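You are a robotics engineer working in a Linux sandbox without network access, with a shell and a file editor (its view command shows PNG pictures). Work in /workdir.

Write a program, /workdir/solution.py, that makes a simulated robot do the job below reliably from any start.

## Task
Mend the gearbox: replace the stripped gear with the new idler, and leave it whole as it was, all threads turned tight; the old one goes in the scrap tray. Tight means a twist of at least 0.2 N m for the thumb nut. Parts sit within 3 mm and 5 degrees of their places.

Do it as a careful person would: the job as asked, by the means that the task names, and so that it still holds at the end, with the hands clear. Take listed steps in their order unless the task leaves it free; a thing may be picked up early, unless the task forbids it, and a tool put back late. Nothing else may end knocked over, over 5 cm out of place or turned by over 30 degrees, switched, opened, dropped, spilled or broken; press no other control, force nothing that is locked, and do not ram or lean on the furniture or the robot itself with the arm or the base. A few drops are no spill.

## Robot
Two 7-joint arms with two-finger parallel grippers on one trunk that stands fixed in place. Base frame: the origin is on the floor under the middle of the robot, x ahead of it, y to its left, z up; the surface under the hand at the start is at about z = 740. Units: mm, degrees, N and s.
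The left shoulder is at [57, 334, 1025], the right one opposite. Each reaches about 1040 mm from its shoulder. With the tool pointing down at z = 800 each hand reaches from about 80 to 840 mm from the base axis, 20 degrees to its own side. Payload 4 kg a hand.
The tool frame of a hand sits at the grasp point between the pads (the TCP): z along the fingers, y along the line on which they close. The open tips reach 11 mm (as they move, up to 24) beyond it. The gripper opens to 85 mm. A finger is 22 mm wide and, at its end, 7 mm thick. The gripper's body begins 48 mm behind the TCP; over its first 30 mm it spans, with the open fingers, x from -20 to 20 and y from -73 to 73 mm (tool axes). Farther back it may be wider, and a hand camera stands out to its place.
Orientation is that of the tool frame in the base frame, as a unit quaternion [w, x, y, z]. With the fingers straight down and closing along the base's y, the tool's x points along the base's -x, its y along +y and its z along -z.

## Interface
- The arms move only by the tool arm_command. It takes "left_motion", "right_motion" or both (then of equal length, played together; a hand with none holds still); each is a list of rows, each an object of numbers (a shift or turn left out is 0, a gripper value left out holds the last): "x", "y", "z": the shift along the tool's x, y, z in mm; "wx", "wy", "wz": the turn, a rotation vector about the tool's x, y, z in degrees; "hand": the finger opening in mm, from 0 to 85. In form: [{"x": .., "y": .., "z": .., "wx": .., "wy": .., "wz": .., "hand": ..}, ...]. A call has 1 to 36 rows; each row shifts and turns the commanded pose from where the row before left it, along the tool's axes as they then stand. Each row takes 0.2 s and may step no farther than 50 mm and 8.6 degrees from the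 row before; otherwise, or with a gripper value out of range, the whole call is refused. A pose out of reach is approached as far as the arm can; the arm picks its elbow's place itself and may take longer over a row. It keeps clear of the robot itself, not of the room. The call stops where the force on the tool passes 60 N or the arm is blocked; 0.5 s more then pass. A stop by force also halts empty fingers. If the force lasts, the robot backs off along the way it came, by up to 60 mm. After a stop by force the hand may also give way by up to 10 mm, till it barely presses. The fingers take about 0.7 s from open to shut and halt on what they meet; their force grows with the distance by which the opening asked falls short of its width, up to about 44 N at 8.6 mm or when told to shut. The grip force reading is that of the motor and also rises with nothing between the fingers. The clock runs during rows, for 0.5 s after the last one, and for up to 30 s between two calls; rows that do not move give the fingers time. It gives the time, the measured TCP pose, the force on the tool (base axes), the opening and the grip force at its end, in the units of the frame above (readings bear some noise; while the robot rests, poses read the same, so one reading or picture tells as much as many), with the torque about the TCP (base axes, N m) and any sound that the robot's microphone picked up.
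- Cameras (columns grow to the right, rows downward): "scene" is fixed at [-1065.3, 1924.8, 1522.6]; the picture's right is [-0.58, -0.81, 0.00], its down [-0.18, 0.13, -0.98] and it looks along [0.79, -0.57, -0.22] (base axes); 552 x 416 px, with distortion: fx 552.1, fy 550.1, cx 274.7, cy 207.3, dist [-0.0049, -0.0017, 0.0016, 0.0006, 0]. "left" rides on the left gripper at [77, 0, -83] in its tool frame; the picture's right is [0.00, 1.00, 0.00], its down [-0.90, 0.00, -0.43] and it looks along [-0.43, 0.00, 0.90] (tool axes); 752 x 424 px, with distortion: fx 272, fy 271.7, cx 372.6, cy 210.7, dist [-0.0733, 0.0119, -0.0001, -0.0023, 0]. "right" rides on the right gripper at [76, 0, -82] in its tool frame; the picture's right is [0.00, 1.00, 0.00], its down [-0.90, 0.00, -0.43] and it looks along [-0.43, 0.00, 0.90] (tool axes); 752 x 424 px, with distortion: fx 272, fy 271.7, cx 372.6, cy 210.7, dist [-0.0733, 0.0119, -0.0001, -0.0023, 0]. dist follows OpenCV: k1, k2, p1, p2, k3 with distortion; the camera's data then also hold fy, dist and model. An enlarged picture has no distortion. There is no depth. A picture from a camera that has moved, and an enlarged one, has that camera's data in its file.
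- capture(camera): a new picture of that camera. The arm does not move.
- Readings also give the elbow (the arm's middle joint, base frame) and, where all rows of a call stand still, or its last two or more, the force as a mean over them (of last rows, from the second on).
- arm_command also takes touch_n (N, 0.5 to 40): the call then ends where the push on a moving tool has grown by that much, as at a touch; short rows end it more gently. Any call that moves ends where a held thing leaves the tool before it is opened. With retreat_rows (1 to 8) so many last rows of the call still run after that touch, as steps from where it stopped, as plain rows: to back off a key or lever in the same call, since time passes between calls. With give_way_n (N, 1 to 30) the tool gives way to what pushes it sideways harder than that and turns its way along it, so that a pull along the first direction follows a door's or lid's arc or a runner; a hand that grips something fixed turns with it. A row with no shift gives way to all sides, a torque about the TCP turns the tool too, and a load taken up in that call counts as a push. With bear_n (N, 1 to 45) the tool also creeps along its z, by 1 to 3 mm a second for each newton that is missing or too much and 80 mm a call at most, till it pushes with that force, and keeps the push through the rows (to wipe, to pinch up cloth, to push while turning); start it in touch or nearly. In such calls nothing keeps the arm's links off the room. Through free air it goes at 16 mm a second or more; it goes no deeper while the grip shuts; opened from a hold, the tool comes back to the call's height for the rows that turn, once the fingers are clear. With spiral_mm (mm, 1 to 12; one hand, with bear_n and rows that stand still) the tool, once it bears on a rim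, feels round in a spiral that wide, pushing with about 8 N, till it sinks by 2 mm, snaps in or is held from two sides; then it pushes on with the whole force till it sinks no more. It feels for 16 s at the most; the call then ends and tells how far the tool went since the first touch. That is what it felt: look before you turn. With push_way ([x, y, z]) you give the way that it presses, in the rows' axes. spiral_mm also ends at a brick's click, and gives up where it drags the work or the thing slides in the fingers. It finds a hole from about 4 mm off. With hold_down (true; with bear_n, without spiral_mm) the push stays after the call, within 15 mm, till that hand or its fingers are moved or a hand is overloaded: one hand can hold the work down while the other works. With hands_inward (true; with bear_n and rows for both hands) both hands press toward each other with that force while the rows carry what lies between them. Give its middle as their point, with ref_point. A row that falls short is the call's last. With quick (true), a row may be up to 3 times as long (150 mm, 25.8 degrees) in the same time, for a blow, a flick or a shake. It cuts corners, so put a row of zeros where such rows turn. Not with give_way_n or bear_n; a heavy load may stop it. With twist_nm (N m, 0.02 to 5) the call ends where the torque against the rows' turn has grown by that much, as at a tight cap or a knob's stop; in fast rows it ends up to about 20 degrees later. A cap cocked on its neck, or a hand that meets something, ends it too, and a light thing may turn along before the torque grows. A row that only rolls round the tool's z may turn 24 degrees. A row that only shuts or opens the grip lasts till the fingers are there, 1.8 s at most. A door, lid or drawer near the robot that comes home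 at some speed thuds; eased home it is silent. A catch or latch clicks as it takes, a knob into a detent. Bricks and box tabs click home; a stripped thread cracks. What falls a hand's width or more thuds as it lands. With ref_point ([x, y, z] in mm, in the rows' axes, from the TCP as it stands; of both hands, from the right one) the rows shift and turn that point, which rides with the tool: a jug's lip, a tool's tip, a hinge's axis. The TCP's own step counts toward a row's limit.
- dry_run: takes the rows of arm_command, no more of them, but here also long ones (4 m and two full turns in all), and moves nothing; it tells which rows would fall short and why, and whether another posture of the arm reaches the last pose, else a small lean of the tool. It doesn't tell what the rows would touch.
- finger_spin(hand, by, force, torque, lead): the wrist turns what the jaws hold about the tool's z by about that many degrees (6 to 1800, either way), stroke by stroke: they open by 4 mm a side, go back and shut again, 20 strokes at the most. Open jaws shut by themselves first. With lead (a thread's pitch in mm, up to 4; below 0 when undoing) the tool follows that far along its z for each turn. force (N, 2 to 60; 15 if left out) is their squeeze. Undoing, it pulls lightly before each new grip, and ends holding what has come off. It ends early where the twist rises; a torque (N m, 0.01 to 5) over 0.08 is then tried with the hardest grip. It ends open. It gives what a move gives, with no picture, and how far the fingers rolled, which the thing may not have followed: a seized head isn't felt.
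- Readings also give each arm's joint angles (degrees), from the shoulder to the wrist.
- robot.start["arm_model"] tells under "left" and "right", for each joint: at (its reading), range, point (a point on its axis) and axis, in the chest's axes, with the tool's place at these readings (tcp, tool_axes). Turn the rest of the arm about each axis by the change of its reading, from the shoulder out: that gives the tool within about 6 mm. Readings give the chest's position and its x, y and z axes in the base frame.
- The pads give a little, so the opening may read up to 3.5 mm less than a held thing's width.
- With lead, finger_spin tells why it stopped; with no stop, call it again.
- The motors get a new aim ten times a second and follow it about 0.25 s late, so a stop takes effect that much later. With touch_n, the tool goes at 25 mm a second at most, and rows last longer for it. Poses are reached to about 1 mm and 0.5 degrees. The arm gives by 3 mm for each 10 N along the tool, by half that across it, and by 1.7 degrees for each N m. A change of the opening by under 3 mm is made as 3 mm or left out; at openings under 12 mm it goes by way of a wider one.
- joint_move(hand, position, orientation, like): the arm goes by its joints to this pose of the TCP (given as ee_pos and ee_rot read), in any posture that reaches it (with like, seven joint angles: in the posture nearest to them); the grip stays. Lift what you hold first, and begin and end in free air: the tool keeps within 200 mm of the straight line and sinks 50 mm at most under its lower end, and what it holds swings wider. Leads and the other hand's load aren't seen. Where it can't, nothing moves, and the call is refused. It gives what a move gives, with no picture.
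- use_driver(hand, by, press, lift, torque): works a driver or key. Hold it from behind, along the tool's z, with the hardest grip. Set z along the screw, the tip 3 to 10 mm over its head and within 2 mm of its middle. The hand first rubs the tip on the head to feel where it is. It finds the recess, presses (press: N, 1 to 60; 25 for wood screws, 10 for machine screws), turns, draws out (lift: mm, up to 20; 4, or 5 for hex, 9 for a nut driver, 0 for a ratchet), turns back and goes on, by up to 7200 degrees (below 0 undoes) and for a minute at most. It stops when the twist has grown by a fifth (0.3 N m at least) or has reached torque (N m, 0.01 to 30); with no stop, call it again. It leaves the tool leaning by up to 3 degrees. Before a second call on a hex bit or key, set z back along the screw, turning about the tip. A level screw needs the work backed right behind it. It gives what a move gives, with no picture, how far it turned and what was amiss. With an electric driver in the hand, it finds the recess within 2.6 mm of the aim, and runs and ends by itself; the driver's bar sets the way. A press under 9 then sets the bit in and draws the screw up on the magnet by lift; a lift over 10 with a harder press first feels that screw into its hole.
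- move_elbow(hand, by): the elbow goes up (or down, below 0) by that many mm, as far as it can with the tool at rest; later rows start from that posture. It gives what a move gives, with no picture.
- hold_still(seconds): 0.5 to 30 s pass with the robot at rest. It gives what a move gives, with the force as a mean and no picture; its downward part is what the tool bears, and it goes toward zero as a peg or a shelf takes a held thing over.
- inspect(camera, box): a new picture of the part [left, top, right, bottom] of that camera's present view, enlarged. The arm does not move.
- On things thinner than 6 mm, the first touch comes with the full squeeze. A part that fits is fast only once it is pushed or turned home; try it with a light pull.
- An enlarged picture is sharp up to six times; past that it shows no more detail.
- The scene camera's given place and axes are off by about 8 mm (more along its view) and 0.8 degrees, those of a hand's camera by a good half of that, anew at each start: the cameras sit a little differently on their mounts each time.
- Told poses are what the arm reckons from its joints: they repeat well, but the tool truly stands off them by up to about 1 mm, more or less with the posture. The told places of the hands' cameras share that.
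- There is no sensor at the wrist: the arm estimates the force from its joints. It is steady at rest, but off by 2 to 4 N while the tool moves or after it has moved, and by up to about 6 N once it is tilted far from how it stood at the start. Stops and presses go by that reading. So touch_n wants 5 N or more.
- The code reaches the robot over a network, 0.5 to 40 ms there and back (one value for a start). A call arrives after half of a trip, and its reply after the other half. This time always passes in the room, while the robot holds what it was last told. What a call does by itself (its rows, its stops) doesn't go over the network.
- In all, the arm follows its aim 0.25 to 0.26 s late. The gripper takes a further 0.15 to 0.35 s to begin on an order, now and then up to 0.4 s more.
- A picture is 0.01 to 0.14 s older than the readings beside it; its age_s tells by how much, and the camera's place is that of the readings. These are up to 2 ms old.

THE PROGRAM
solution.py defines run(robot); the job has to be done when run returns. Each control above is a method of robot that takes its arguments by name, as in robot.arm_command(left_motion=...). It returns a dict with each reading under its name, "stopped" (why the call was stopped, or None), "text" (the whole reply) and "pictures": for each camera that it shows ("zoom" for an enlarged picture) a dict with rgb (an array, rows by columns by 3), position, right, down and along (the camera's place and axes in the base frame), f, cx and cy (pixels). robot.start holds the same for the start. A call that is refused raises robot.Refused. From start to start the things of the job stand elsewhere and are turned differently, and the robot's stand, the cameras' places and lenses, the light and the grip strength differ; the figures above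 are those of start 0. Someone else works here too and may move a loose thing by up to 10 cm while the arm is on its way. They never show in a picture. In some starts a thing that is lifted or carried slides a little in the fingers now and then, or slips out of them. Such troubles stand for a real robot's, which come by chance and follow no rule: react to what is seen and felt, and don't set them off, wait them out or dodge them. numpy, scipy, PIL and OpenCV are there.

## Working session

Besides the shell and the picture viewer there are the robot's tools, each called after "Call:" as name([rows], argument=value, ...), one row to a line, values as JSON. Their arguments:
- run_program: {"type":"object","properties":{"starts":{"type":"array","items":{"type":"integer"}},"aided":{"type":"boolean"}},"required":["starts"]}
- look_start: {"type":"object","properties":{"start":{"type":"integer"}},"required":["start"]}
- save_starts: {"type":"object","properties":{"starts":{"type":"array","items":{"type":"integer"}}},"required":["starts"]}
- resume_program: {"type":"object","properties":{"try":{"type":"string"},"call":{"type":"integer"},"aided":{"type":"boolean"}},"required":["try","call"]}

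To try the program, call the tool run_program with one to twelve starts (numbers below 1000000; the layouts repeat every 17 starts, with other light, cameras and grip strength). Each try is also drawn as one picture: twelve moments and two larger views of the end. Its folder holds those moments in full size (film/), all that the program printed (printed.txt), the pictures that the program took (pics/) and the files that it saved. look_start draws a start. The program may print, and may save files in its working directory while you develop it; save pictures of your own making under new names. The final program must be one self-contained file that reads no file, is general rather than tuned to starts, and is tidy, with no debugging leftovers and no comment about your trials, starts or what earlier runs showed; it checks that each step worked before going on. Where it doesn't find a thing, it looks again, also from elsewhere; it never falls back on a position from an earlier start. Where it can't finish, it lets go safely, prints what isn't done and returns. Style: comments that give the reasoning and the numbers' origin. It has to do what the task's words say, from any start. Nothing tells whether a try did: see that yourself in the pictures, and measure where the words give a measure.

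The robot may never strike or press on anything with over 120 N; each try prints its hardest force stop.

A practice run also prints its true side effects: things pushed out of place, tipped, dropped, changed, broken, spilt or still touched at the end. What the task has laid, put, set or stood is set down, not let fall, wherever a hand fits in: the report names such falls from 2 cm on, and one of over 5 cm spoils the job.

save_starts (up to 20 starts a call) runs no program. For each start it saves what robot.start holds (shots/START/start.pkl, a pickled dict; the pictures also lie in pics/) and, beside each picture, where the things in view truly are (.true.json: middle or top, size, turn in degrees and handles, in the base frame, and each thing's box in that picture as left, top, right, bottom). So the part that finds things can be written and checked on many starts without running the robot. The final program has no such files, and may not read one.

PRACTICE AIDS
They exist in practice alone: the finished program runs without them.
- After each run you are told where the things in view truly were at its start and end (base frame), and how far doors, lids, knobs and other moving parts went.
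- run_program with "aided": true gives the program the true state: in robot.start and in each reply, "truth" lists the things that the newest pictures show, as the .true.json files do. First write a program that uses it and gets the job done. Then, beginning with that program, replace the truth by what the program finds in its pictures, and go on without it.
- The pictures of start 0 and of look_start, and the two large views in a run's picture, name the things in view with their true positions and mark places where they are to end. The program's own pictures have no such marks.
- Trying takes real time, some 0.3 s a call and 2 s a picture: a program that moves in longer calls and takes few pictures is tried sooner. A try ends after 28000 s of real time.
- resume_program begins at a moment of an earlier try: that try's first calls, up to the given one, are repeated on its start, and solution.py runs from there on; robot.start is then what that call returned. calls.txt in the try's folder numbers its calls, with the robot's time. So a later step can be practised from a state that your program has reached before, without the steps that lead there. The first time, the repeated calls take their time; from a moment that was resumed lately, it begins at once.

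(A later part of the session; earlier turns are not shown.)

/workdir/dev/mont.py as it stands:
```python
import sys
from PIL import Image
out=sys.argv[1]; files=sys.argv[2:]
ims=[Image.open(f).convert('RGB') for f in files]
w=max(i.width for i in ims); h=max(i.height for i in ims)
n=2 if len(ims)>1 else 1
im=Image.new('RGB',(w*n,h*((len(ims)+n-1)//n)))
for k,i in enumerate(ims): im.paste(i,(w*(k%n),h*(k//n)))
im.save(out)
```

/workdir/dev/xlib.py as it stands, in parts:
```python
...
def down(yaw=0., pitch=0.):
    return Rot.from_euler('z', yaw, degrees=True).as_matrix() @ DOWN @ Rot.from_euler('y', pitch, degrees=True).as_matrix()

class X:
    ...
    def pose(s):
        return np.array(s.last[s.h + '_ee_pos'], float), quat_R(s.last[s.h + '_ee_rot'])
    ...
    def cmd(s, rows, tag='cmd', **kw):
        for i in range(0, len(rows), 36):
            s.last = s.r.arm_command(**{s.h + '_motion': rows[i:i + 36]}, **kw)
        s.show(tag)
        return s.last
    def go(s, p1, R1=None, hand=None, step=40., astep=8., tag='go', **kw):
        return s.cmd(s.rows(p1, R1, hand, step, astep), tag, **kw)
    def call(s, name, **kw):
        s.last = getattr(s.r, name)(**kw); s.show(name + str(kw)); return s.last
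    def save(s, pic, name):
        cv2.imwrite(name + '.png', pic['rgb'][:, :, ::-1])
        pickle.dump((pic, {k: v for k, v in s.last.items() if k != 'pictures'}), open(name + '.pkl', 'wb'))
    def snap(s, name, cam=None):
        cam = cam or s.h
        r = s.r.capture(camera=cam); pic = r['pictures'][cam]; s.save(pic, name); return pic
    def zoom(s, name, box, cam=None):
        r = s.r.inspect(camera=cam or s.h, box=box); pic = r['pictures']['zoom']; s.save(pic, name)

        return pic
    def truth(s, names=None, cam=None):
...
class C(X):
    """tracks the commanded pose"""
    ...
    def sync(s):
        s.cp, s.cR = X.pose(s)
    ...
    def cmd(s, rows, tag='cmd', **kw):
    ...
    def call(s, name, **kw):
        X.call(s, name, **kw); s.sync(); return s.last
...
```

Call:
resume_program(try="007_start0", call=143, aided=true)

```text
start 0: the program ran to its end; ended at 343 s after 43 calls; force stops 0; side effects: none; picture: runs/008_start0/film.png
truly, at the start (base frame, mm): output gear middle [630.0, 28.0, 778.0], turned -90.0 degrees; idler middle [675.0, 267.0, 751.0], turned 72.0 degrees; gearbox cover middle [630.0, 65.0, 799.0], turned -90.0 degrees; thumb nut middle [630.0, 149.0, 805.0], turned -90.0 degrees; thumb nut middle [630.0, -19.0, 805.0], turned -90.0 degrees; stripped gear middle [630.0, 78.0, 778.0], turned -83.0 degrees; steer scrap top [640.0, -155.0, 744.0], turned -90.0 degrees; scrap tray middle [640.0, -155.0, 752.0], turned -90.0 degrees; drive shoe middle [570.0, 435.0, 759.0], turned -90.0 degrees; sampler barrel middle [655.0, 405.0, 780.0], turned -90.0 degrees; leaflet middle [898.0, -7.0, 873.0], turned -75.0 degrees
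truly, at the end (base frame, mm): output gear middle [630.0, 28.0, 778.0], turned -90.0 degrees; idler middle [630.0, 78.0, 778.0], turned 83.0 degrees; gearbox cover middle [540.0, 65.0, 749.0], turned -90.0 degrees; thumb nut middle [550.0, 230.0, 749.0], turned -137.0 degrees; thumb nut middle [550.0, -100.0, 749.0], turned 126.0 degrees; stripped gear middle [546.0, 291.0, 751.0], turned -82.0 degrees; steer scrap top [640.0, -155.0, 744.0], turned -90.0 degrees; scrap tray middle [640.0, -155.0, 752.0], turned -90.0 degrees; leaflet middle [898.0, -7.0, 873.0], turned -75.0 degrees; sampler barrel middle [655.0, 405.0, 780.0], turned -90.0 degrees; drive shoe middle [570.0, 435.0, 759.0], turned -90.0 degrees
9.6 
go: 299s p=[630.1  77.3 849.7] yaw=-0.2 F=[-0.2, -1.2, 0.0] Tz=0.07 w=19.6 
go: 300s p=[630.6  77.9 849.7] yaw=-0.2 F=[-0.1, -0.9, 0.1] Tz=0.06 w=19.6 
go: 302s p=[545.5 290.3 851.1] yaw=-0.2 F=[0.8, 0.1, -0.2] Tz=-0.01 w=19.6 
go: 304s p=[546.  290.3 785.3] yaw=-0.2 F=[-1.0, -0.5, 1.8] Tz=-0.07 w=19.6 
go: 306s p=[545.8 290.5 775.6] yaw=-0.2 F=[-0.7, -0.7, 1.9] Tz=0.06 w=19.6 ['stopped in row 9 (left hand): the force on the tool changed by as much as was asked; the commanded pose now li']
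cmd: 307s p=[545.9 290.5 775.6] yaw=-0.2 F=[-0.6, -0.7, 1.6] Tz=0.07 w=40.5 
go: 309s p=[545.4 289.5 849.3] yaw=-0.2 F=[-2.1, 0.5, 0.6] Tz=-0.01 w=40.5 
go: 312s p=[680.3  77.6 838.5] yaw=0.1 F=[-1.4, 0.5, 0.6] Tz=0.04 w=85.1 
go: 314s p=[674.9 265.9 819.2] yaw=-0.1 F=[-0.3, -0.7, 2.1] Tz=0.15 w=35.9 
go: 316s p=[675.1 267.1 776.1] yaw=-0.1 F=[0.6, -1.2, 1.0] Tz=-0.07 w=35.9 
cmd: 317s p=[675.1 267.1 776.2] yaw=-0.1 F=[0.6, -1.4, 1.3] Tz=-0.07 w=19.9 
go: 319s p=[674.6 266.5 850.1] yaw=-0.1 F=[-1.1, 1.0, -0.6] Tz=0.0 w=19.9 
    T idler [674.0, 267.0, 825.0] 72.0 0 [814.0, 837.0]
go: 321s p=[631.   78.8 848.8] yaw=2.9 F=[0.0, 0.2, -0.1] Tz=-0.09 w=19.9 
go: 322s p=[631.1  78.1 837.3] yaw=2.9 F=[-0.8, -0.3, 0.6] Tz=-0.04 w=19.9 
go: 326s p=[630.5  78.3 813.2] yaw=2.9 F=[-1.2, -0.4, -0.5] Tz=-0.09 w=19.9 ['stopped in row 17 (left hand): the force on the tool changed by as much as was asked; the commanded pose now l']
    T output gear [630.0, 28.0, 778.0] -90.0 0 [767.0, 790.0]
    T idler [630.0, 78.0, 788.0] 75.0 0 [777.0, 800.0]
go: 328s p=[629.9  77.6 850.2] yaw=3.2 F=[-0.4, 0.2, 0.4] Tz=-0.14 w=19.9 
go: 329s p=[630.1  77.5 849.9] yaw=10.9 F=[-0.9, 0.0, -0.3] Tz=0.04 w=19.9 
go: 330s p=[630.   78.2 837.8] yaw=10.9 F=[-0.6, 0.4, 0.0] Tz=-0.18 w=19.9 
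go: 335s p=[630.1  78.  803.1] yaw=10.8 F=[0.4, 0.7, 1.1] Tz=-0.18 w=19.9 ['stopped in row 20 (left hand): the force on the tool changed by as much as was asked; the commanded pose now l']
    T output gear [630.0, 28.0, 778.0] -90.0 0 [767.0, 790.0]
    T idler [630.0, 78.0, 779.0] 83.0 0 [767.0, 790.0]
cmd: 336s p=[630.1  78.  803.1] yaw=10.8 F=[0.4, 0.5, 1.4] Tz=-0.16 w=40.5 
go: 338s p=[630.1  78.8 850. ] yaw=0.0 F=[-0.6, -0.7, 0.9] Tz=-0.01 w=40.5 
go: 340s p=[680.1  77.9 840.1] yaw=-0.1 F=[-0.3, -0.3, -0.1] Tz=0.06 w=85.1 
go: 343s p=[630.1  78.3 848.7] yaw=-0.2 F=[-1.0, -0.9, 0.9] Tz=0.0 w=40.1 
    T output gear [630.0, 28.0, 778.0] -90.0 0 [767.0, 790.0]
    T idler [630.0, 78.0, 778.0] 83.0 0 [767.0, 790.0]
```

```bash
cd /workdir/runs/008_start0; tail -1 calls.txt; python3 ../../dev/mont.py /tmp/a.png s0.png g2z.png i0.png i1.png i2.png g3z.png
cd /workdir; cat > dev/e8.py <<'EOF'
def run(robot):
    x = C(robot, 'left')
    x.go([540, 78.4, 830], down(0), hand=40)
    x.go([540, 78.4, 771], down(0), step=10)
    x.cmd([dict(hand=0)])
    x.go([540, 78.4, 850], down(0), step=10)
    x.go([630, 78.4, 850], down(0), step=20)
    x.go([630, 78.4, 842], down(0), step=4)
    x.snap('k0')
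    x.go([630, 78.4, 815], down(0), step=2, touch_n=8)
    x.truth(['cover'])
    x.snap('k1')
    x.cmd([dict(hand=40)])
    x.go([630, 78.4, 860], down(0), step=20)
    x.go([550, 230, 860], down(0), hand=42)
    x.go([550, 230, 800], down(0), step=20)
    x.go([550, 230, 769], down(0), step=10)
    x.cmd([dict(hand=0)])
    x.go([550, 230, 860], down(0), step=20)
    x.go([630, 149, 860], down(0), step=20)
    x.cmd([dict(wz=-24)] * 11)
    x.go([630, 149, 842], x.cR, step=5)
    x.zoom('m0', [280, 180, 460, 330])
    x.go([630, 149, 825], x.cR, step=2, touch_n=6)
    x.zoom('m1', [280, 180, 460, 330])
    x.truth(['nut'])
    x.cmd([dict(z=1.5)], 'press')
    x.cmd([dict(wz=24, z=24 / 360)] * 11, 'turn')
    x.truth(['nut'])
    x.cmd([dict(z=-2.75)] * 2 + [{}] * 2, 'pull')
    x.truth(['nut'])
    x.cmd([dict(z=2)] * 2, 'unpull')
    for k in range(9):
        x.quiet = True
        x.cmd([dict(hand=34)], 'open')
        x.cmd([dict(wz=-24)] * 11, 'back')
        x.cmd([dict(hand=0)], 'shut')
        x.quiet = False
        if k < 7:
            x.cmd([dict(wz=24, z=24 / 360)] * 11, 'turn')
        else:
            x.cmd([dict(wz=8, z=8 / 360)] * 33, 'turn', twist_nm=0.45)
        x.truth(['nut'])
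        if x.last['stopped']: break
    print(x.last['text'])
    x.call('hold_still', seconds=1.0)
    for k in range(8):
        x.cmd([dict(wz=2), {}, {}], 'nudge')
    x.truth(['nut'])
    x.cmd([dict(hand=34)], 'open')
EOF
cat dev/xlib.py dev/e8.py > solution.py
```

```text
186 342.9 s capture
```

View /tmp/a.png

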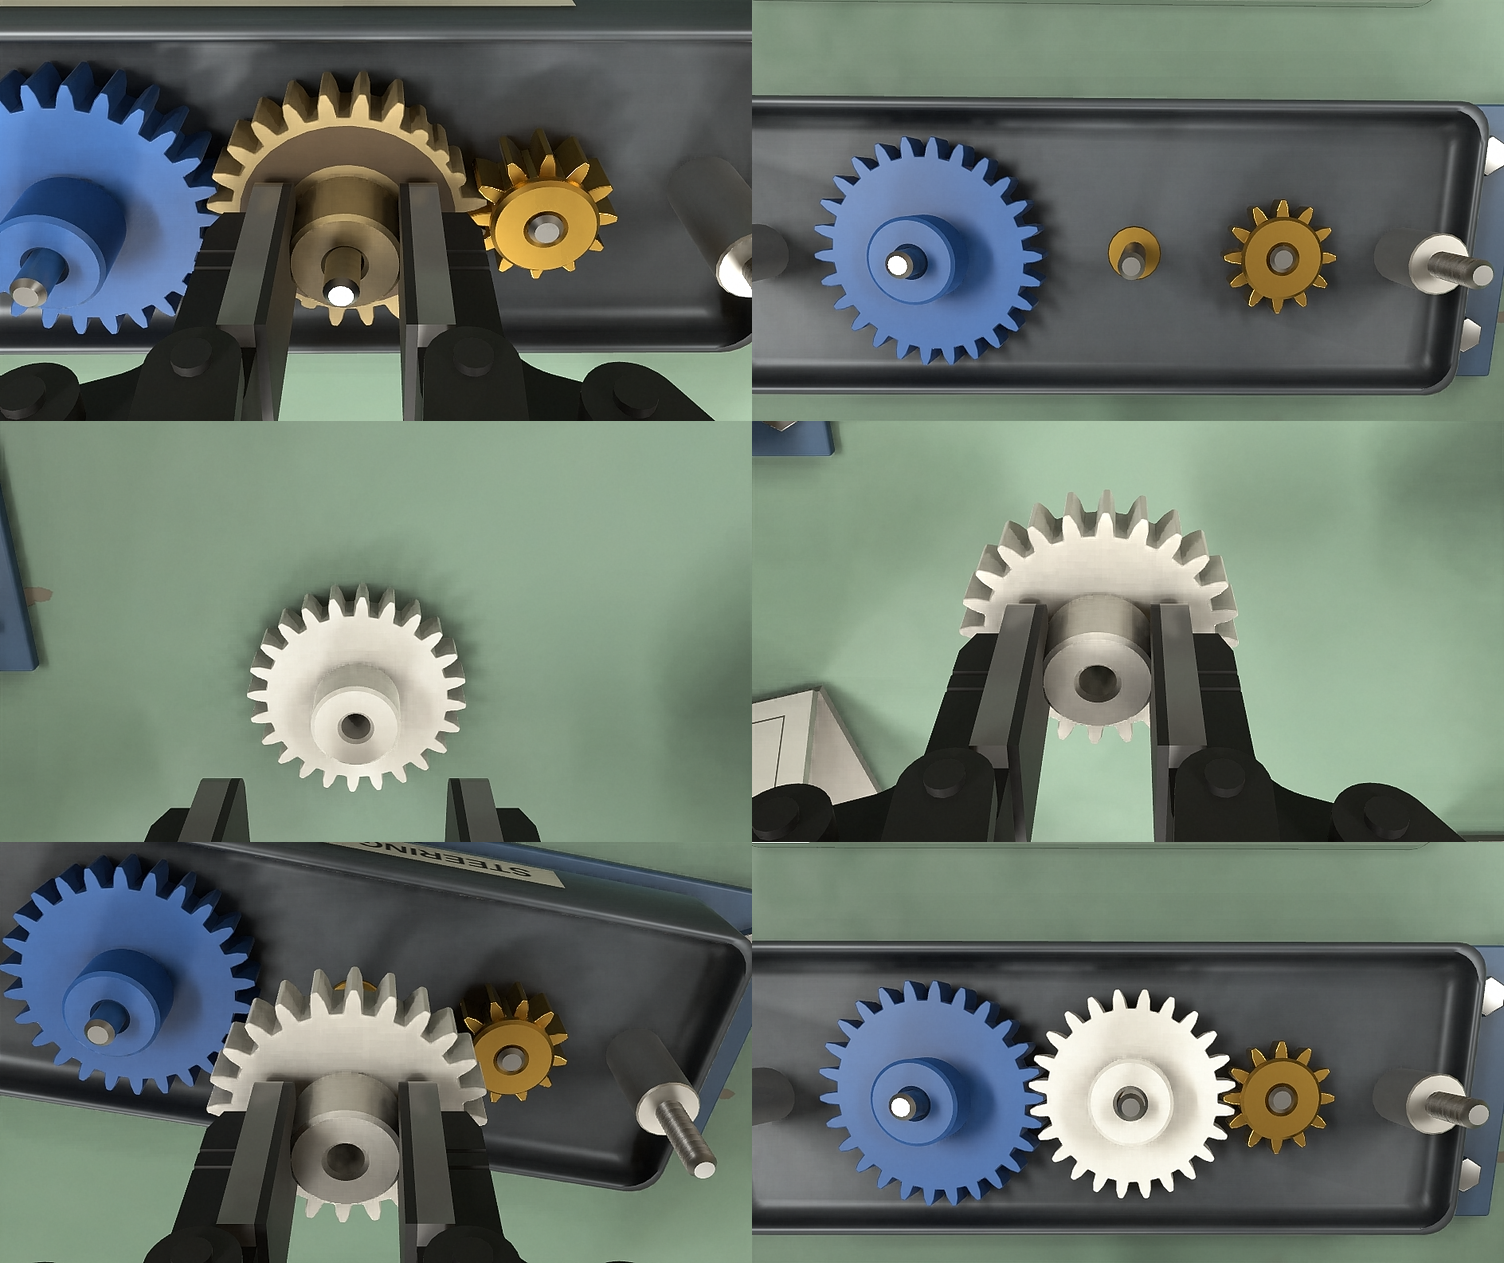

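Call:
resume_program(try="008_start0", call=185, aided=true)

```text
start 0: the program ran to its end; ended at 488 s after 81 calls; force stops 0; side effects: none; picture: runs/009_start0/film.png
truly, at the start (base frame, mm): output gear middle [630.0, 28.0, 778.0], turned -90.0 degrees; idler middle [675.0, 267.0, 751.0], turned 72.0 degrees; gearbox cover middle [630.0, 65.0, 799.0], turned -90.0 degrees; thumb nut middle [630.0, 149.0, 805.0], turned -90.0 degrees; thumb nut middle [630.0, -19.0, 805.0], turned -90.0 degrees; stripped gear middle [630.0, 78.0, 778.0], turned -83.0 degrees; steer scrap top [640.0, -155.0, 744.0], turned -90.0 degrees; scrap tray middle [640.0, -155.0, 752.0], turned -90.0 degrees; drive shoe middle [570.0, 435.0, 759.0], turned -90.0 degrees; sampler barrel middle [655.0, 405.0, 780.0], turned -90.0 degrees; leaflet middle [898.0, -7.0, 873.0], turned -75.0 degrees
truly, at the end (base frame, mm): output gear middle [630.0, 28.0, 778.0], turned -90.0 degrees; idler middle [630.0, 78.0, 778.0], turned 83.0 degrees; gearbox cover middle [630.0, 65.0, 799.0], turned -90.0 degrees; thumb nut middle [630.0, 149.0, 805.0], turned 113.0 degrees; thumb nut middle [550.0, -100.0, 749.0], turned 126.0 degrees; stripped gear middle [546.0, 291.0, 751.0], turned -82.0 degrees; steer scrap top [640.0, -155.0, 744.0], turned -90.0 degrees; sampler barrel middle [655.0, 405.0, 780.0], turned -90.0 degrees; drive shoe middle [570.0, 435.0, 759.0], turned -90.0 degrees; leaflet middle [898.0, -7.0, 873.0], turned -75.0 degrees; scrap tray middle [640.0, -155.0, 752.0], turned -90.0 degrees
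3.1, -2.5, 2.6] Tz=-0.01 w=25.6 
    T thumb nut [630.0, 149.0, 806.0] 75.0 0 [796.0, 815.0]
    T thumb nut [550.0, -100.0, 749.0] 126.0 0 [740.0, 759.0]
turn: 466s p=[628.9 148.8 821. ] yaw=-0.1 F=[-0.5, -3.0, 1.3] Tz=0.0 w=25.6 
    T thumb nut [630.0, 149.0, 805.0] 171.0 0 [796.0, 815.0]
    T thumb nut [550.0, -100.0, 749.0] 126.0 0 [740.0, 759.0]
turn: 476s p=[630.2 148.8 820. ] yaw=-178.3 F=[-0.8, -0.3, 0.1] Tz=-0.25 w=25.6 ['stopped in row 11 (left hand): the torque grew by the amount asked; the commanded pose is now the measured one']
    T thumb nut [630.0, 149.0, 805.0] 114.0 0 [795.0, 814.0]
    T thumb nut [550.0, -100.0, 749.0] 126.0 0 [740.0, 759.0]
time: 476.3
left_ee_pos: [630.2, 148.8, 820.0]
left_ee_rot: [0.002, 1.0, 0.015, -0.003]
left_wrist_force: [-0.8, -0.3, 0.1]
left_wrist_torque: [-0.03, 0.03, -0.25]
left_grip_width: 25.6
left_grasp_force: 43.3
left_joint angles: [38.2, 57.0, 45.1, 70.3, -40.0, 68.4, 6.2]
left_elbow: [344.0, 116.1, 1250.0]
right_ee_pos: [400.5, -449.3, 1050.4]
right_ee_rot: [0.001, -0.002, 1.0, 0.001]
right_wrist_force: [-1.5, -2.0, -1.3]
right_wrist_torque: [0.35, -0.13, -0.07]
right_grip_width: 44.8
right_grasp_force: 0.0
right_joint angles: [-75.7, 35.9, -93.8, 95.8, 35.8, 87.4, 159.5]
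right_elbow: [108.0, -567.0, 1368.9]
left joints allow a turn about the tool's z of: [220.0, -190.0]
chest position: [0.0, 0.2, 1024.9]
chest axes: [[1.0, 0.0, 0.0], [0.0, 1.0, 0.0], [0.0, 0.0, 1.0]]
stopped in row 11 (left hand): the torque grew by the amount asked; the commanded pose is now the measured one
hold_still{'seconds': 1.0}: 478s p=[630.2 148.8 820. ] yaw=-177.9 F=[-0.8, 0.1, -0.3] Tz=-0.24 w=25.6 
nudge: 479s p=[630.3 148.8 820. ] yaw=-179.4 F=[-0.1, 0.2, 0.3] Tz=0.39 w=25.6 
nudge: 480s p=[630.2 148.7 819.9] yaw=178.7 F=[0.1, -0.2, 0.0] Tz=0.02 w=25.6 
nudge: 481s p=[630.1 148.7 819.9] yaw=176.4 F=[-0.8, -0.2, 0.4] Tz=0.28 w=25.6 
nudge: 482s p=[630.1 148.7 819.9] yaw=174.5 F=[-0.9, -0.3, 0.5] Tz=0.3 w=25.6 
nudge: 484s p=[630.1 148.7 819.9] yaw=172.7 F=[0.6, -0.9, 0.5] Tz=-0.08 w=25.6 
nudge: 485s p=[630.  148.7 819.9] yaw=170.6 F=[0.3, -0.5, 0.7] Tz=-0.06 w=25.6 
nudge: 486s p=[630.  148.8 819.8] yaw=168.2 F=[0.1, 0.6, 1.2] Tz=0.03 w=25.6 
nudge: 487s p=[630.  148.7 819.8] yaw=166.3 F=[0.2, 0.0, 0.9] Tz=-0.14 w=25.6 
    T thumb nut [630.0, 149.0, 805.0] 113.0 0 [795.0, 814.0]
    T thumb nut [550.0, -100.0, 749.0] 126.0 0 [740.0, 759.0]
open: 488s p=[630.  148.8 819.8] yaw=166.3 F=[0.4, 0.1, 0.8] Tz=-0.14 w=34.4
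```

```bash
cd /workdir/runs/009_start0; grep -v "^go\|550.0, -100\|^left_\|^right\|^chest" printed.txt | cut -c1-170; grep "^go.*stopped" printed.txt | cut -c1-90
```

```text
cmd: 348s p=[540.   78.7 772.8] yaw=0.2 F=[-0.9, -0.4, 1.6] Tz=-0.01 w=22.0 
    T gearbox cover [630.0, 64.0, 800.0] -90.0 0 [790.0, 809.0]
cmd: 358s p=[629.7  77.9 823.5] yaw=0.1 F=[0.1, -0.6, 0.5] Tz=0.08 w=40.1 
cmd: 365s p=[549.8 230.2 767.8] yaw=0.1 F=[-0.2, -0.3, 1.8] Tz=-0.01 w=25.6 
cmd: 374s p=[630.3 149.7 859.8] yaw=-96.1 F=[1.1, -0.5, -0.2] Tz=-0.12 w=25.6 
    T thumb nut [630.0, 149.0, 811.0] 126.0 0 [801.0, 820.0]
press: 378s p=[630.1 149.2 828.9] yaw=-96.2 F=[-1.1, 0.4, 3.0] Tz=-0.04 w=25.6 
turn: 383s p=[629.5 148.8 828.6] yaw=-0.2 F=[-2.9, -0.5, 4.3] Tz=0.07 w=25.6 
    T thumb nut [630.0, 149.0, 810.0] -138.0 0 [801.0, 820.0]
pull: 384s p=[629.5 148.9 828.6] yaw=-0.1 F=[-0.5, -3.3, -7.2] Tz=0.03 w=25.6 
    T thumb nut [630.0, 149.0, 810.0] -138.0 0 [801.0, 820.0]
unpull: 385s p=[629.5 148.8 828.6] yaw=0.0 F=[-2.6, -2.6, -1.5] Tz=0.04 w=25.6 
turn: 397s p=[628.7 148.7 827.8] yaw=-0.2 F=[-3.8, -2.5, 3.1] Tz=-0.02 w=25.6 
    T thumb nut [630.0, 149.0, 809.0] -42.0 0 [800.0, 819.0]
turn: 408s p=[629.2 148.6 826.1] yaw=-0.3 F=[-3.3, -3.6, 0.6] Tz=-0.25 w=25.6 
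    T thumb nut [630.0, 149.0, 809.0] 53.0 0 [799.0, 818.0]
turn: 420s p=[629.5 148.7 825. ] yaw=-0.2 F=[-2.1, -2.8, 0.3] Tz=-0.17 w=25.6 
    T thumb nut [630.0, 149.0, 808.0] 148.0 0 [799.0, 818.0]
turn: 432s p=[628.7 148.7 824.2] yaw=-0.2 F=[-4.0, -2.9, 2.7] Tz=-0.13 w=25.6 
    T thumb nut [630.0, 149.0, 807.0] -116.0 0 [798.0, 817.0]
turn: 444s p=[629.4 148.8 822.8] yaw=-0.0 F=[-0.9, -2.2, 1.1] Tz=0.01 w=25.6 
    T thumb nut [630.0, 149.0, 807.0] -20.0 0 [797.0, 816.0]
turn: 455s p=[628.8 148.6 822.5] yaw=-0.5 F=[-3.1, -2.5, 2.6] Tz=-0.01 w=25.6 
    T thumb nut [630.0, 149.0, 806.0] 75.0 0 [796.0, 815.0]
turn: 466s p=[628.9 148.8 821. ] yaw=-0.1 F=[-0.5, -3.0, 1.3] Tz=0.0 w=25.6 
    T thumb nut [630.0, 149.0, 805.0] 171.0 0 [796.0, 815.0]
turn: 476s p=[630.2 148.8 820. ] yaw=-178.3 F=[-0.8, -0.3, 0.1] Tz=-0.25 w=25.6 ['stopped in row 11 (left hand): the torque grew by the amount asked; the commanded pose i
    T thumb nut [630.0, 149.0, 805.0] 114.0 0 [795.0, 814.0]
time: 476.3
left joints allow a turn about the tool's z of: [220.0, -190.0]
stopped in row 11 (left hand): the torque grew by the amount asked; the commanded pose is now the measured one
hold_still{'seconds': 1.0}: 478s p=[630.2 148.8 820. ] yaw=-177.9 F=[-0.8, 0.1, -0.3] Tz=-0.24 w=25.6 
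nudge: 479s p=[630.3 148.8 820. ] yaw=-179.4 F=[-0.1, 0.2, 0.3] Tz=0.39 w=25.6 
nudge: 480s p=[630.2 148.7 819.9] yaw=178.7 F=[0.1, -0.2, 0.0] Tz=0.02 w=25.6 
nudge: 481s p=[630.1 148.7 819.9] yaw=176.4 F=[-0.8, -0.2, 0.4] Tz=0.28 w=25.6 
nudge: 482s p=[630.1 148.7 819.9] yaw=174.5 F=[-0.9, -0.3, 0.5] Tz=0.3 w=25.6 
nudge: 484s p=[630.1 148.7 819.9] yaw=172.7 F=[0.6, -0.9, 0.5] Tz=-0.08 w=25.6 
nudge: 485s p=[630.  148.7 819.9] yaw=170.6 F=[0.3, -0.5, 0.7] Tz=-0.06 w=25.6 
nudge: 486s p=[630.  148.8 819.8] yaw=168.2 F=[0.1, 0.6, 1.2] Tz=0.03 w=25.6 
nudge: 487s p=[630.  148.7 819.8] yaw=166.3 F=[0.2, 0.0, 0.9] Tz=-0.14 w=25.6 
    T thumb nut [630.0, 149.0, 805.0] 113.0 0 [795.0, 814.0]
open: 488s p=[630.  148.8 819.8] yaw=166.3 F=[0.4, 0.1, 0.8] Tz=-0.14 w=34.4 
go: 357s p=[629.8  77.9 823.5] yaw=0.1 F=[0.3, -0.4, 0.8] Tz=0.07 w=22.0 ['stopped in row 
go: 378s p=[630.1 149.2 828.9] yaw=-96.2 F=[0.5, 0.4, 0.0] Tz=-0.06 w=25.6 ['stopped in ro
```

```bash
cd /workdir; tail -2 runs/009_start0/calls.txt; cat > dev/e9.py <<'EOF'
def run(robot):
    x = C(robot, 'left')
    def ny():
        t = robot.capture(camera='scene')['truth']
        return [(th['yaw'], th['foot_top_z']) for th in t if th['name'] == 'thumb nut' and th['centre'][1] > 0]
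    def yaw():
        R = X.pose(x)[1]; return np.degrees(np.arctan2(-R[1, 0], -R[0, 0]))
    def test(tag, rows, tw):
        y0 = yaw(); x.cmd(rows, twist_nm=tw)
        print(tag, tw, 'turned %.1f' % ((y0 - yaw() + 180) % 360 - 180), 'STOP' if x.last['stopped'] else '-', ny(), x.last['left_wrist_torque'][2], x.last.get('sound', ''))
    x.quiet = True
    for tw in (0.3, 0.5, 0.7, 0.9):
        for rep in range(2):
            x.cmd([dict(hand=0)])
            test('tight slow', [dict(wz=1.5)] * 16, tw)
            x.cmd([dict(hand=34)]); x.cmd([dict(wz=-15)])
    x.call('finger_spin', hand='left', by=60, torque=0.3, lead=1.0, force=30); print(ny())
    x.call('finger_spin', hand='left', by=60, torque=0.6, lead=1.0, force=30); print(ny())
    x.cmd([dict(hand=0)])
    for tw in (0.2, 0.3, 0.4, 0.5, 0.6, 0.8):
        test('undo slow', [dict(wz=-1.5)] * 12, tw)
    for tw in (0.15, 0.2, 0.3, 0.3, 0.4):
        test('free slow', [dict(wz=-2)] * 10, tw)
    for tw in (0.2, 0.3, 0.3, 0.3, 0.3, 0.3, 0.3, 0.3, 0.4,0.4,0.4):
        test('redo slow', [dict(wz=3)] * 12, tw)
    x.cmd([dict(hand=34)])
    x.go(x.cp + [0, 0, 100])
    x.go([520, 200, 950], down(90))
    y = C(robot, 'right'); y.last = x.last; y.sync()
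    y.go([420, -120, 1000], down(0))
    y.go([420, -120, 980], down(60, -55))
    y.snap('hand0')
    x.last = y.last
    x.go([520, 200, 950], down(150), hand=85)
    y.last = x.last
    y.snap('hand1')
EOF
cat dev/xlib.py dev/e9.py > solution.py
```

```text
265 487.2 s capture
266 488.3 s arm_command
```

Call:
resume_program(try="009_start0", call=266, aided=true)

```text
start 0: the program ran to its end; ended at 628 s after 97 calls; force stops 0; side effects: none; picture: runs/010_start0/film.png
truly, at the start (base frame, mm): output gear middle [630.0, 28.0, 778.0], turned -90.0 degrees; idler middle [675.0, 267.0, 751.0], turned 72.0 degrees; gearbox cover middle [630.0, 65.0, 799.0], turned -90.0 degrees; thumb nut middle [630.0, 149.0, 805.0], turned -90.0 degrees; thumb nut middle [630.0, -19.0, 805.0], turned -90.0 degrees; stripped gear middle [630.0, 78.0, 778.0], turned -83.0 degrees; steer scrap top [640.0, -155.0, 744.0], turned -90.0 degrees; scrap tray middle [640.0, -155.0, 752.0], turned -90.0 degrees; drive shoe middle [570.0, 435.0, 759.0], turned -90.0 degrees; sampler barrel middle [655.0, 405.0, 780.0], turned -90.0 degrees; leaflet middle [898.0, -7.0, 873.0], turned -75.0 degrees
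truly, at the end (base frame, mm): output gear middle [630.0, 28.0, 778.0], turned -90.0 degrees; idler middle [630.0, 78.0, 778.0], turned 83.0 degrees; gearbox cover middle [630.0, 65.0, 799.0], turned -90.0 degrees; thumb nut middle [630.0, 149.0, 805.0], turned 106.0 degrees; thumb nut middle [550.0, -100.0, 749.0], turned 126.0 degrees; stripped gear middle [546.0, 291.0, 751.0], turned -82.0 degrees; steer scrap top [640.0, -155.0, 744.0], turned -90.0 degrees; sampler barrel middle [655.0, 405.0, 780.0], turned -90.0 degrees; drive shoe middle [570.0, 435.0, 759.0], turned -90.0 degrees; scrap tray middle [640.0, -155.0, 752.0], turned -90.0 degrees; leaflet middle [898.0, -7.0, 873.0], turned -75.0 degrees
OP [(112.0, [795.0, 814.0])] -0.15 
tight slow 0.3 turned 1.7 STOP [(112.0, [795.0, 814.0])] -0.39 
tight slow 0.5 turned 23.3 - [(111.0, [795.0, 814.0])] 0.3 
tight slow 0.5 turned 18.5 STOP [(109.0, [795.0, 814.0])] 0.06 
tight slow 0.7 turned 23.4 - [(108.0, [795.0, 814.0])] 0.27 
tight slow 0.7 turned 23.6 - [(108.0, [795.0, 814.0])] 0.25 
tight slow 0.9 turned 23.4 - [(107.0, [795.0, 814.0])] 0.08 
tight slow 0.9 turned 23.4 - [(107.0, [795.0, 814.0])] 0.38 
finger_spin{'hand': 'left', 'by': 60, 'torque': 0.3, 'lead': 1.0, 'force': 30}: 564s p=[629.4 149.3 819.6] yaw=120.9 F=[-1.0, 0.7, 0.2] Tz=-0.02 w=38.4 ['fingers rolled: 1.0', 'strokes: 2', 'stopped: the twist at the wrist rose to the torque asked for']
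[(107.0, [795.0, 814.0])]
finger_spin{'hand': 'left', 'by': 60, 'torque': 0.6, 'lead': 1.0, 'force': 30}: 572s p=[630.  149.5 819.6] yaw=60.8 F=[-0.3, 0.1, 0.3] Tz=-0.04 w=38.4 ['fingers rolled: 60.0', 'strokes: 1']
[(105.0, [795.0, 814.0])]
undo slow 0.2 turned -0.7 STOP [(105.0, [795.0, 814.0])] 0.26 
undo slow 0.3 turned -1.0 STOP [(105.0, [795.0, 814.0])] 0.3 
undo slow 0.4 turned -2.8 STOP [(106.0, [795.0, 814.0])] 0.11 
undo slow 0.5 turned -17.4 - [(107.0, [795.0, 814.0])] -0.27 
undo slow 0.6 turned -17.7 - [(108.0, [795.0, 814.0])] -0.36 
undo slow 0.8 turned -18.1 - [(109.0, [795.0, 814.0])] -0.35 
free slow 0.15 turned -5.8 STOP [(110.0, [795.0, 814.0])] 0.12 
free slow 0.2 turned -0.7 STOP [(110.0, [795.0, 814.0])] 0.16 
free slow 0.3 turned -4.6 STOP [(110.0, [795.0, 814.0])] 0.14 
free slow 0.3 turned -1.3 STOP [(110.0, [795.0, 814.0])] 0.03 
free slow 0.4 turned -1.0 STOP [(110.0, [795.0, 814.0])] 0.09 
redo slow 0.2 turned 2.2 STOP [(110.0, [795.0, 814.0])] -0.23 
redo slow 0.3 turned 1.8 STOP [(110.0, [795.0, 814.0])] -0.27 
redo slow 0.3 turned 2.1 STOP [(110.0, [795.0, 814.0])] -0.35 
redo slow 0.3 turned 5.6 STOP [(109.0, [795.0, 814.0])] -0.24 
redo slow 0.3 turned 3.4 STOP [(109.0, [795.0, 814.0])] -0.21 
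redo slow 0.3 turned 4.0 STOP [(109.0, [795.0, 814.0])] -0.17 
redo slow 0.3 turned 1.1 STOP [(109.0, [795.0, 814.0])] -0.15 
redo slow 0.3 turned 11.2 STOP [(108.0, [795.0, 814.0])] -0.43 
redo slow 0.4 turned 5.3 STOP [(108.0, [795.0, 814.0])] -0.25 
redo slow 0.4 turned 35.0 - [(107.0, [795.0, 814.0])] 0.18 
redo slow 0.4 turned 36.0 - [(106.0, [795.0, 814.0])] 0.28 
go: 623s p=[ 420.  -118.9 1000.5] yaw=-0.2 F=[-2.5, -2.8, 0.2] Tz=-0.12 w=44.8 
go: 626s p=[ 420.4 -120.   980.8] yaw=59.9 F=[3.7, -0.7, 2.2] Tz=0.01 w=44.8
```

```bash
cd /workdir/runs/010_start0; head -22 printed.txt | cut -c1-260
```

```text
tight slow 0.3 turned 20.6 STOP [(112.0, [795.0, 814.0])] -0.15 
tight slow 0.3 turned 1.7 STOP [(112.0, [795.0, 814.0])] -0.39 
tight slow 0.5 turned 23.3 - [(111.0, [795.0, 814.0])] 0.3 
tight slow 0.5 turned 18.5 STOP [(109.0, [795.0, 814.0])] 0.06 
tight slow 0.7 turned 23.4 - [(108.0, [795.0, 814.0])] 0.27 
tight slow 0.7 turned 23.6 - [(108.0, [795.0, 814.0])] 0.25 
tight slow 0.9 turned 23.4 - [(107.0, [795.0, 814.0])] 0.08 
tight slow 0.9 turned 23.4 - [(107.0, [795.0, 814.0])] 0.38 
finger_spin{'hand': 'left', 'by': 60, 'torque': 0.3, 'lead': 1.0, 'force': 30}: 564s p=[629.4 149.3 819.6] yaw=120.9 F=[-1.0, 0.7, 0.2] Tz=-0.02 w=38.4 ['fingers rolled: 1.0', 'strokes: 2', 'stopped: the twist at the wrist rose to the torque asked for']
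[(107.0, [795.0, 814.0])]
finger_spin{'hand': 'left', 'by': 60, 'torque': 0.6, 'lead': 1.0, 'force': 30}: 572s p=[630.  149.5 819.6] yaw=60.8 F=[-0.3, 0.1, 0.3] Tz=-0.04 w=38.4 ['fingers rolled: 60.0', 'strokes: 1']
[(105.0, [795.0, 814.0])]
undo slow 0.2 turned -0.7 STOP [(105.0, [795.0, 814.0])] 0.26 
undo slow 0.3 turned -1.0 STOP [(105.0, [795.0, 814.0])] 0.3 
undo slow 0.4 turned -2.8 STOP [(106.0, [795.0, 814.0])] 0.11 
undo slow 0.5 turned -17.4 - [(107.0, [795.0, 814.0])] -0.27 
undo slow 0.6 turned -17.7 - [(108.0, [795.0, 814.0])] -0.36 
undo slow 0.8 turned -18.1 - [(109.0, [795.0, 814.0])] -0.35 
free slow 0.15 turned -5.8 STOP [(110.0, [795.0, 814.0])] 0.12 
free slow 0.2 turned -0.7 STOP [(110.0, [795.0, 814.0])] 0.16 
free slow 0.3 turned -4.6 STOP [(110.0, [795.0, 814.0])] 0.14 
free slow 0.3 turned -1.3 STOP [(110.0, [795.0, 814.0])] 0.03 
```

```bash
cd /workdir/runs/010_start0; python3 ../../dev/mont.py /tmp/a.png hand0.png hand1.png ../009_start0/m0.png ../009_start0/k0.png; python3 - <<'EOF'
import pickle
for n in ('hand0','hand1'):
    pic,l=pickle.load(open(n+'.pkl','rb'))
    print(l['left_ee_pos'],l['left_ee_rot'],pic['position'],pic['along'])
EOF
```

```text
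[519.6, 198.2, 949.2] [-0.001, 0.71, -0.705, 0.0] [ 365.7 -216.8  964.3] [ 0.4953  0.8531 -0.1643]
[519.2, 198.0, 949.0] [0.001, 0.967, -0.256, -0.001] [ 365.8 -216.8  964.3] [ 0.4965  0.8521 -0.1657]
```

View /tmp/a.png

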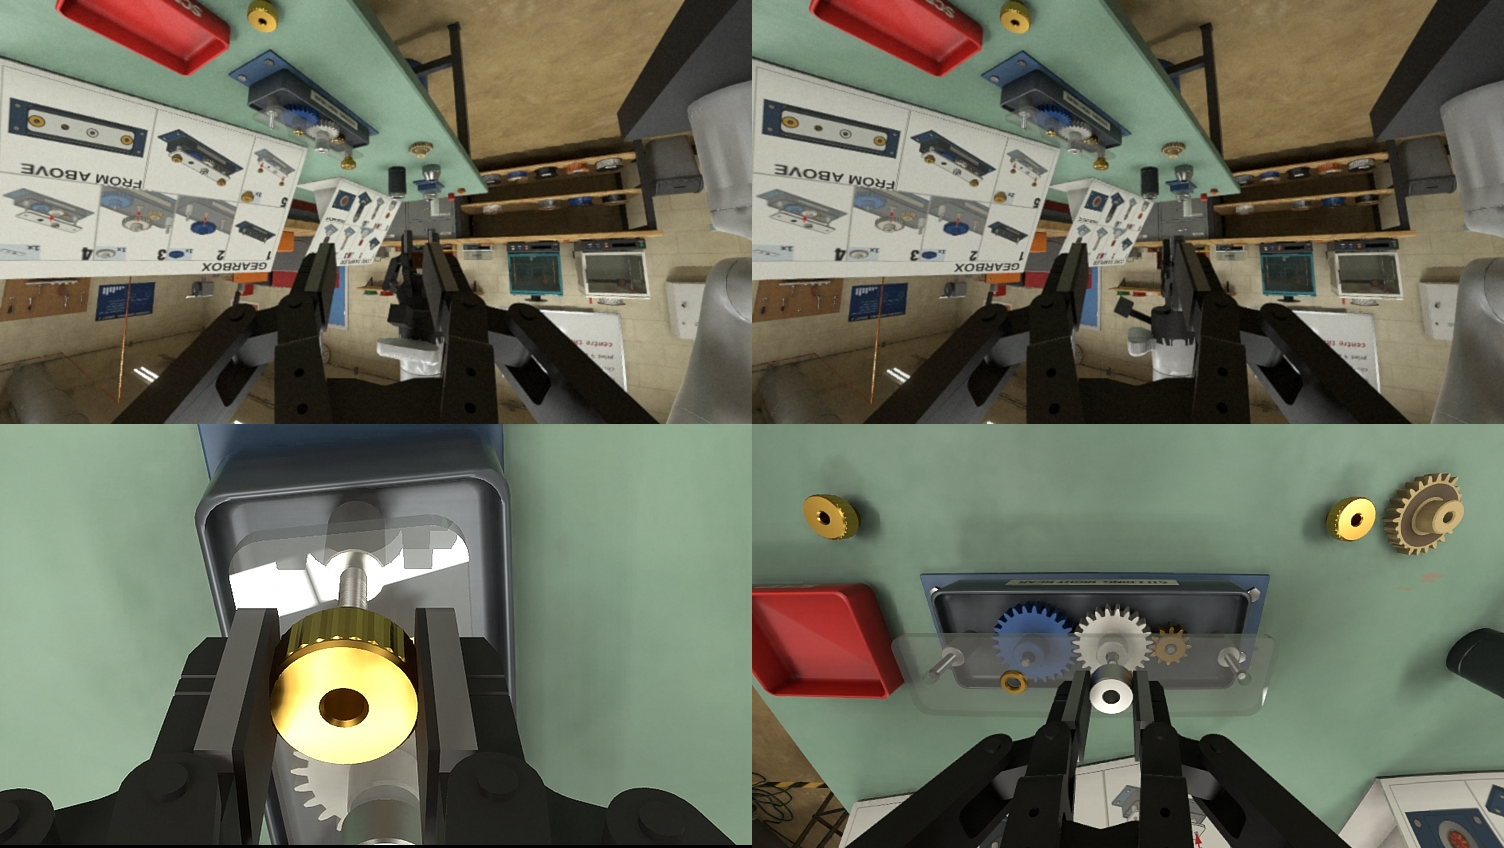

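```bash
mkdir -p /workdir/src && cd /workdir && cat > dev/geo0.py <<'EOF'
import numpy as np, cv2, pickle, glob
from scipy.spatial.transform import Rotation as Rot
from scipy.optimize import least_squares
from scipy.ndimage import map_coordinates, gaussian_filter
np.set_printoptions(suppress=True, precision=2)
def load(n):
    pic,l=pickle.load(open('runs/'+n+'.pkl','rb')); return pic
def pose(pic,d):
    R0=np.array([pic['right'],pic['down'],pic['along']]).T
    return pic['position']+R0@d[:3], R0@Rot.from_rotvec(d[3:],degrees=True).as_matrix()
def proj(pic,d,P):
    p,R=pose(pic,d); q=(P-p)@R; x=q[...,0]/q[...,2]; y=q[...,1]/q[...,2]
    return np.stack([pic['f']*x+pic['cx'],pic['f']*y+pic['cy']],-1)
def plane(pic,d,uv,z):
    p,R=pose(pic,d); r=R@np.array([(uv[0]-pic['cx'])/pic['f'],(uv[1]-pic['cy'])/pic['f'],1]); return p+r*(z-p[2])/r[2]
if __name__=='__main__':
    # hand-picked centres (pixels) of flat tops
    obs=[('007_start0/g0z','sh',(344,224)),('007_start0/g0z','so',(52,222)),('007_start0/g0z','pin',(540,178)),
         ('007_start0/g1z','sh',(377,270)),('007_start0/g1z','so',(146,271)),('007_start0/g1z','pin',(529,263)),('007_start0/g1z','stud',(723,279)),
         ('008_start0/s0','sh',(341,295)),('008_start0/s0','so',(26,295)),('008_start0/s0','pin',(545,231)),
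         ('008_start0/i2','so',(99,191)),('008_start0/i2','pin',(511,218)),('008_start0/i2','stud',(705,327)),
         ('003_start0/n1z','nut',(751-431,420-158)),('008_start0/i0','hub',(354,307))]
    def pts(x): return dict(sh=[630,x[6],x[7]],so=[630,x[6]-50,x[8]],pin=[630,x[6]+36,x[9]],stud=[630,149,x[10]],nut=[630,149,814],hub=[675,267,763])
    def res(x):
        P=pts(x); r=[proj(load(n),x[:6],np.array(P[k],float))-uv for n,k,uv in obs]
        return np.r_[np.ravel(r)/3,x[:3]/4,x[3:6]/.5]
    s=least_squares(res,[0]*6+[78.4,798,798,782,806]); print(s.x, (s.fun[:-6]*3).reshape(-1,2).T)
    np.save('/tmp/d0.npy',s.x[:6])
EOF
python3 dev/geo0.py
```

```text
[  6.51  -2.96  -6.21   0.11   0.34  -0.25  78.23 796.96 797.02 779.8
 808.6 ] [[ 1.04  2.14 -0.73 -0.13  1.56 -1.33  3.34 -1.15  0.05 -0.88 -0.14 -1.36
  -0.33  0.28 -2.3 ]
 [-0.6   0.15  0.59 -0.64 -2.64 -0.77 -1.67  0.45  0.65 -0.26  1.89  1.39
  -1.87  0.53  1.95]]
```

```bash
cd /workdir && cat > dev/geo1.py <<'EOF'
import sys; sys.path.insert(0,'dev')
from geo0 import *
d=np.load('/tmp/d0.npy')
def ortho(n,c,half,px=375):
    pic=load(n); g=np.linspace(-half,half,px); Y,X=np.meshgrid(g,g)
    P=np.stack([c[0]+X,c[1]+Y,np.full_like(X,c[2])],-1); uv=proj(pic,d,P).astype(np.float32)
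    im=cv2.remap(pic['rgb'],uv[...,0],uv[...,1],cv2.INTER_CUBIC)[:,:,::-1].copy()
    s=(px-1)/(2*half); m=px//2
    for k in range(-int(half),int(half)+1):
        L=7 if k%5==0 else 3
        u=int(round(m+k*s)); cv2.line(im,(u,m-L),(u,m),(0,0,255),1); cv2.line(im,(m-L,u),(m,u),(0,0,255),1)
    cv2.putText(im,n.split('/')[1]+str(c),(3,12),0,.4,(255,0,255),1)
    return im
items=[('003_start0/n1z',(630,149,814),15),('007_start0/c0z',(630,78.3,808),15),('007_start0/c0z',(630,28.3,797),10),('008_start0/i0',(675,267,763),13),
('008_start0/i0',(675,267,750),28),('008_start0/g2z',(630,149,790),10),('008_start0/g2z',(630,78.3,767),10),('007_start0/g1z',(630,78.3,790),13)]
ims=[ortho(*i) for i in items]
cv2.imwrite('/tmp/a.png',np.vstack([np.hstack(ims[:4]),np.hstack(ims[4:])]))
EOF
python3 dev/geo1.py
```

```text
(no output)
```

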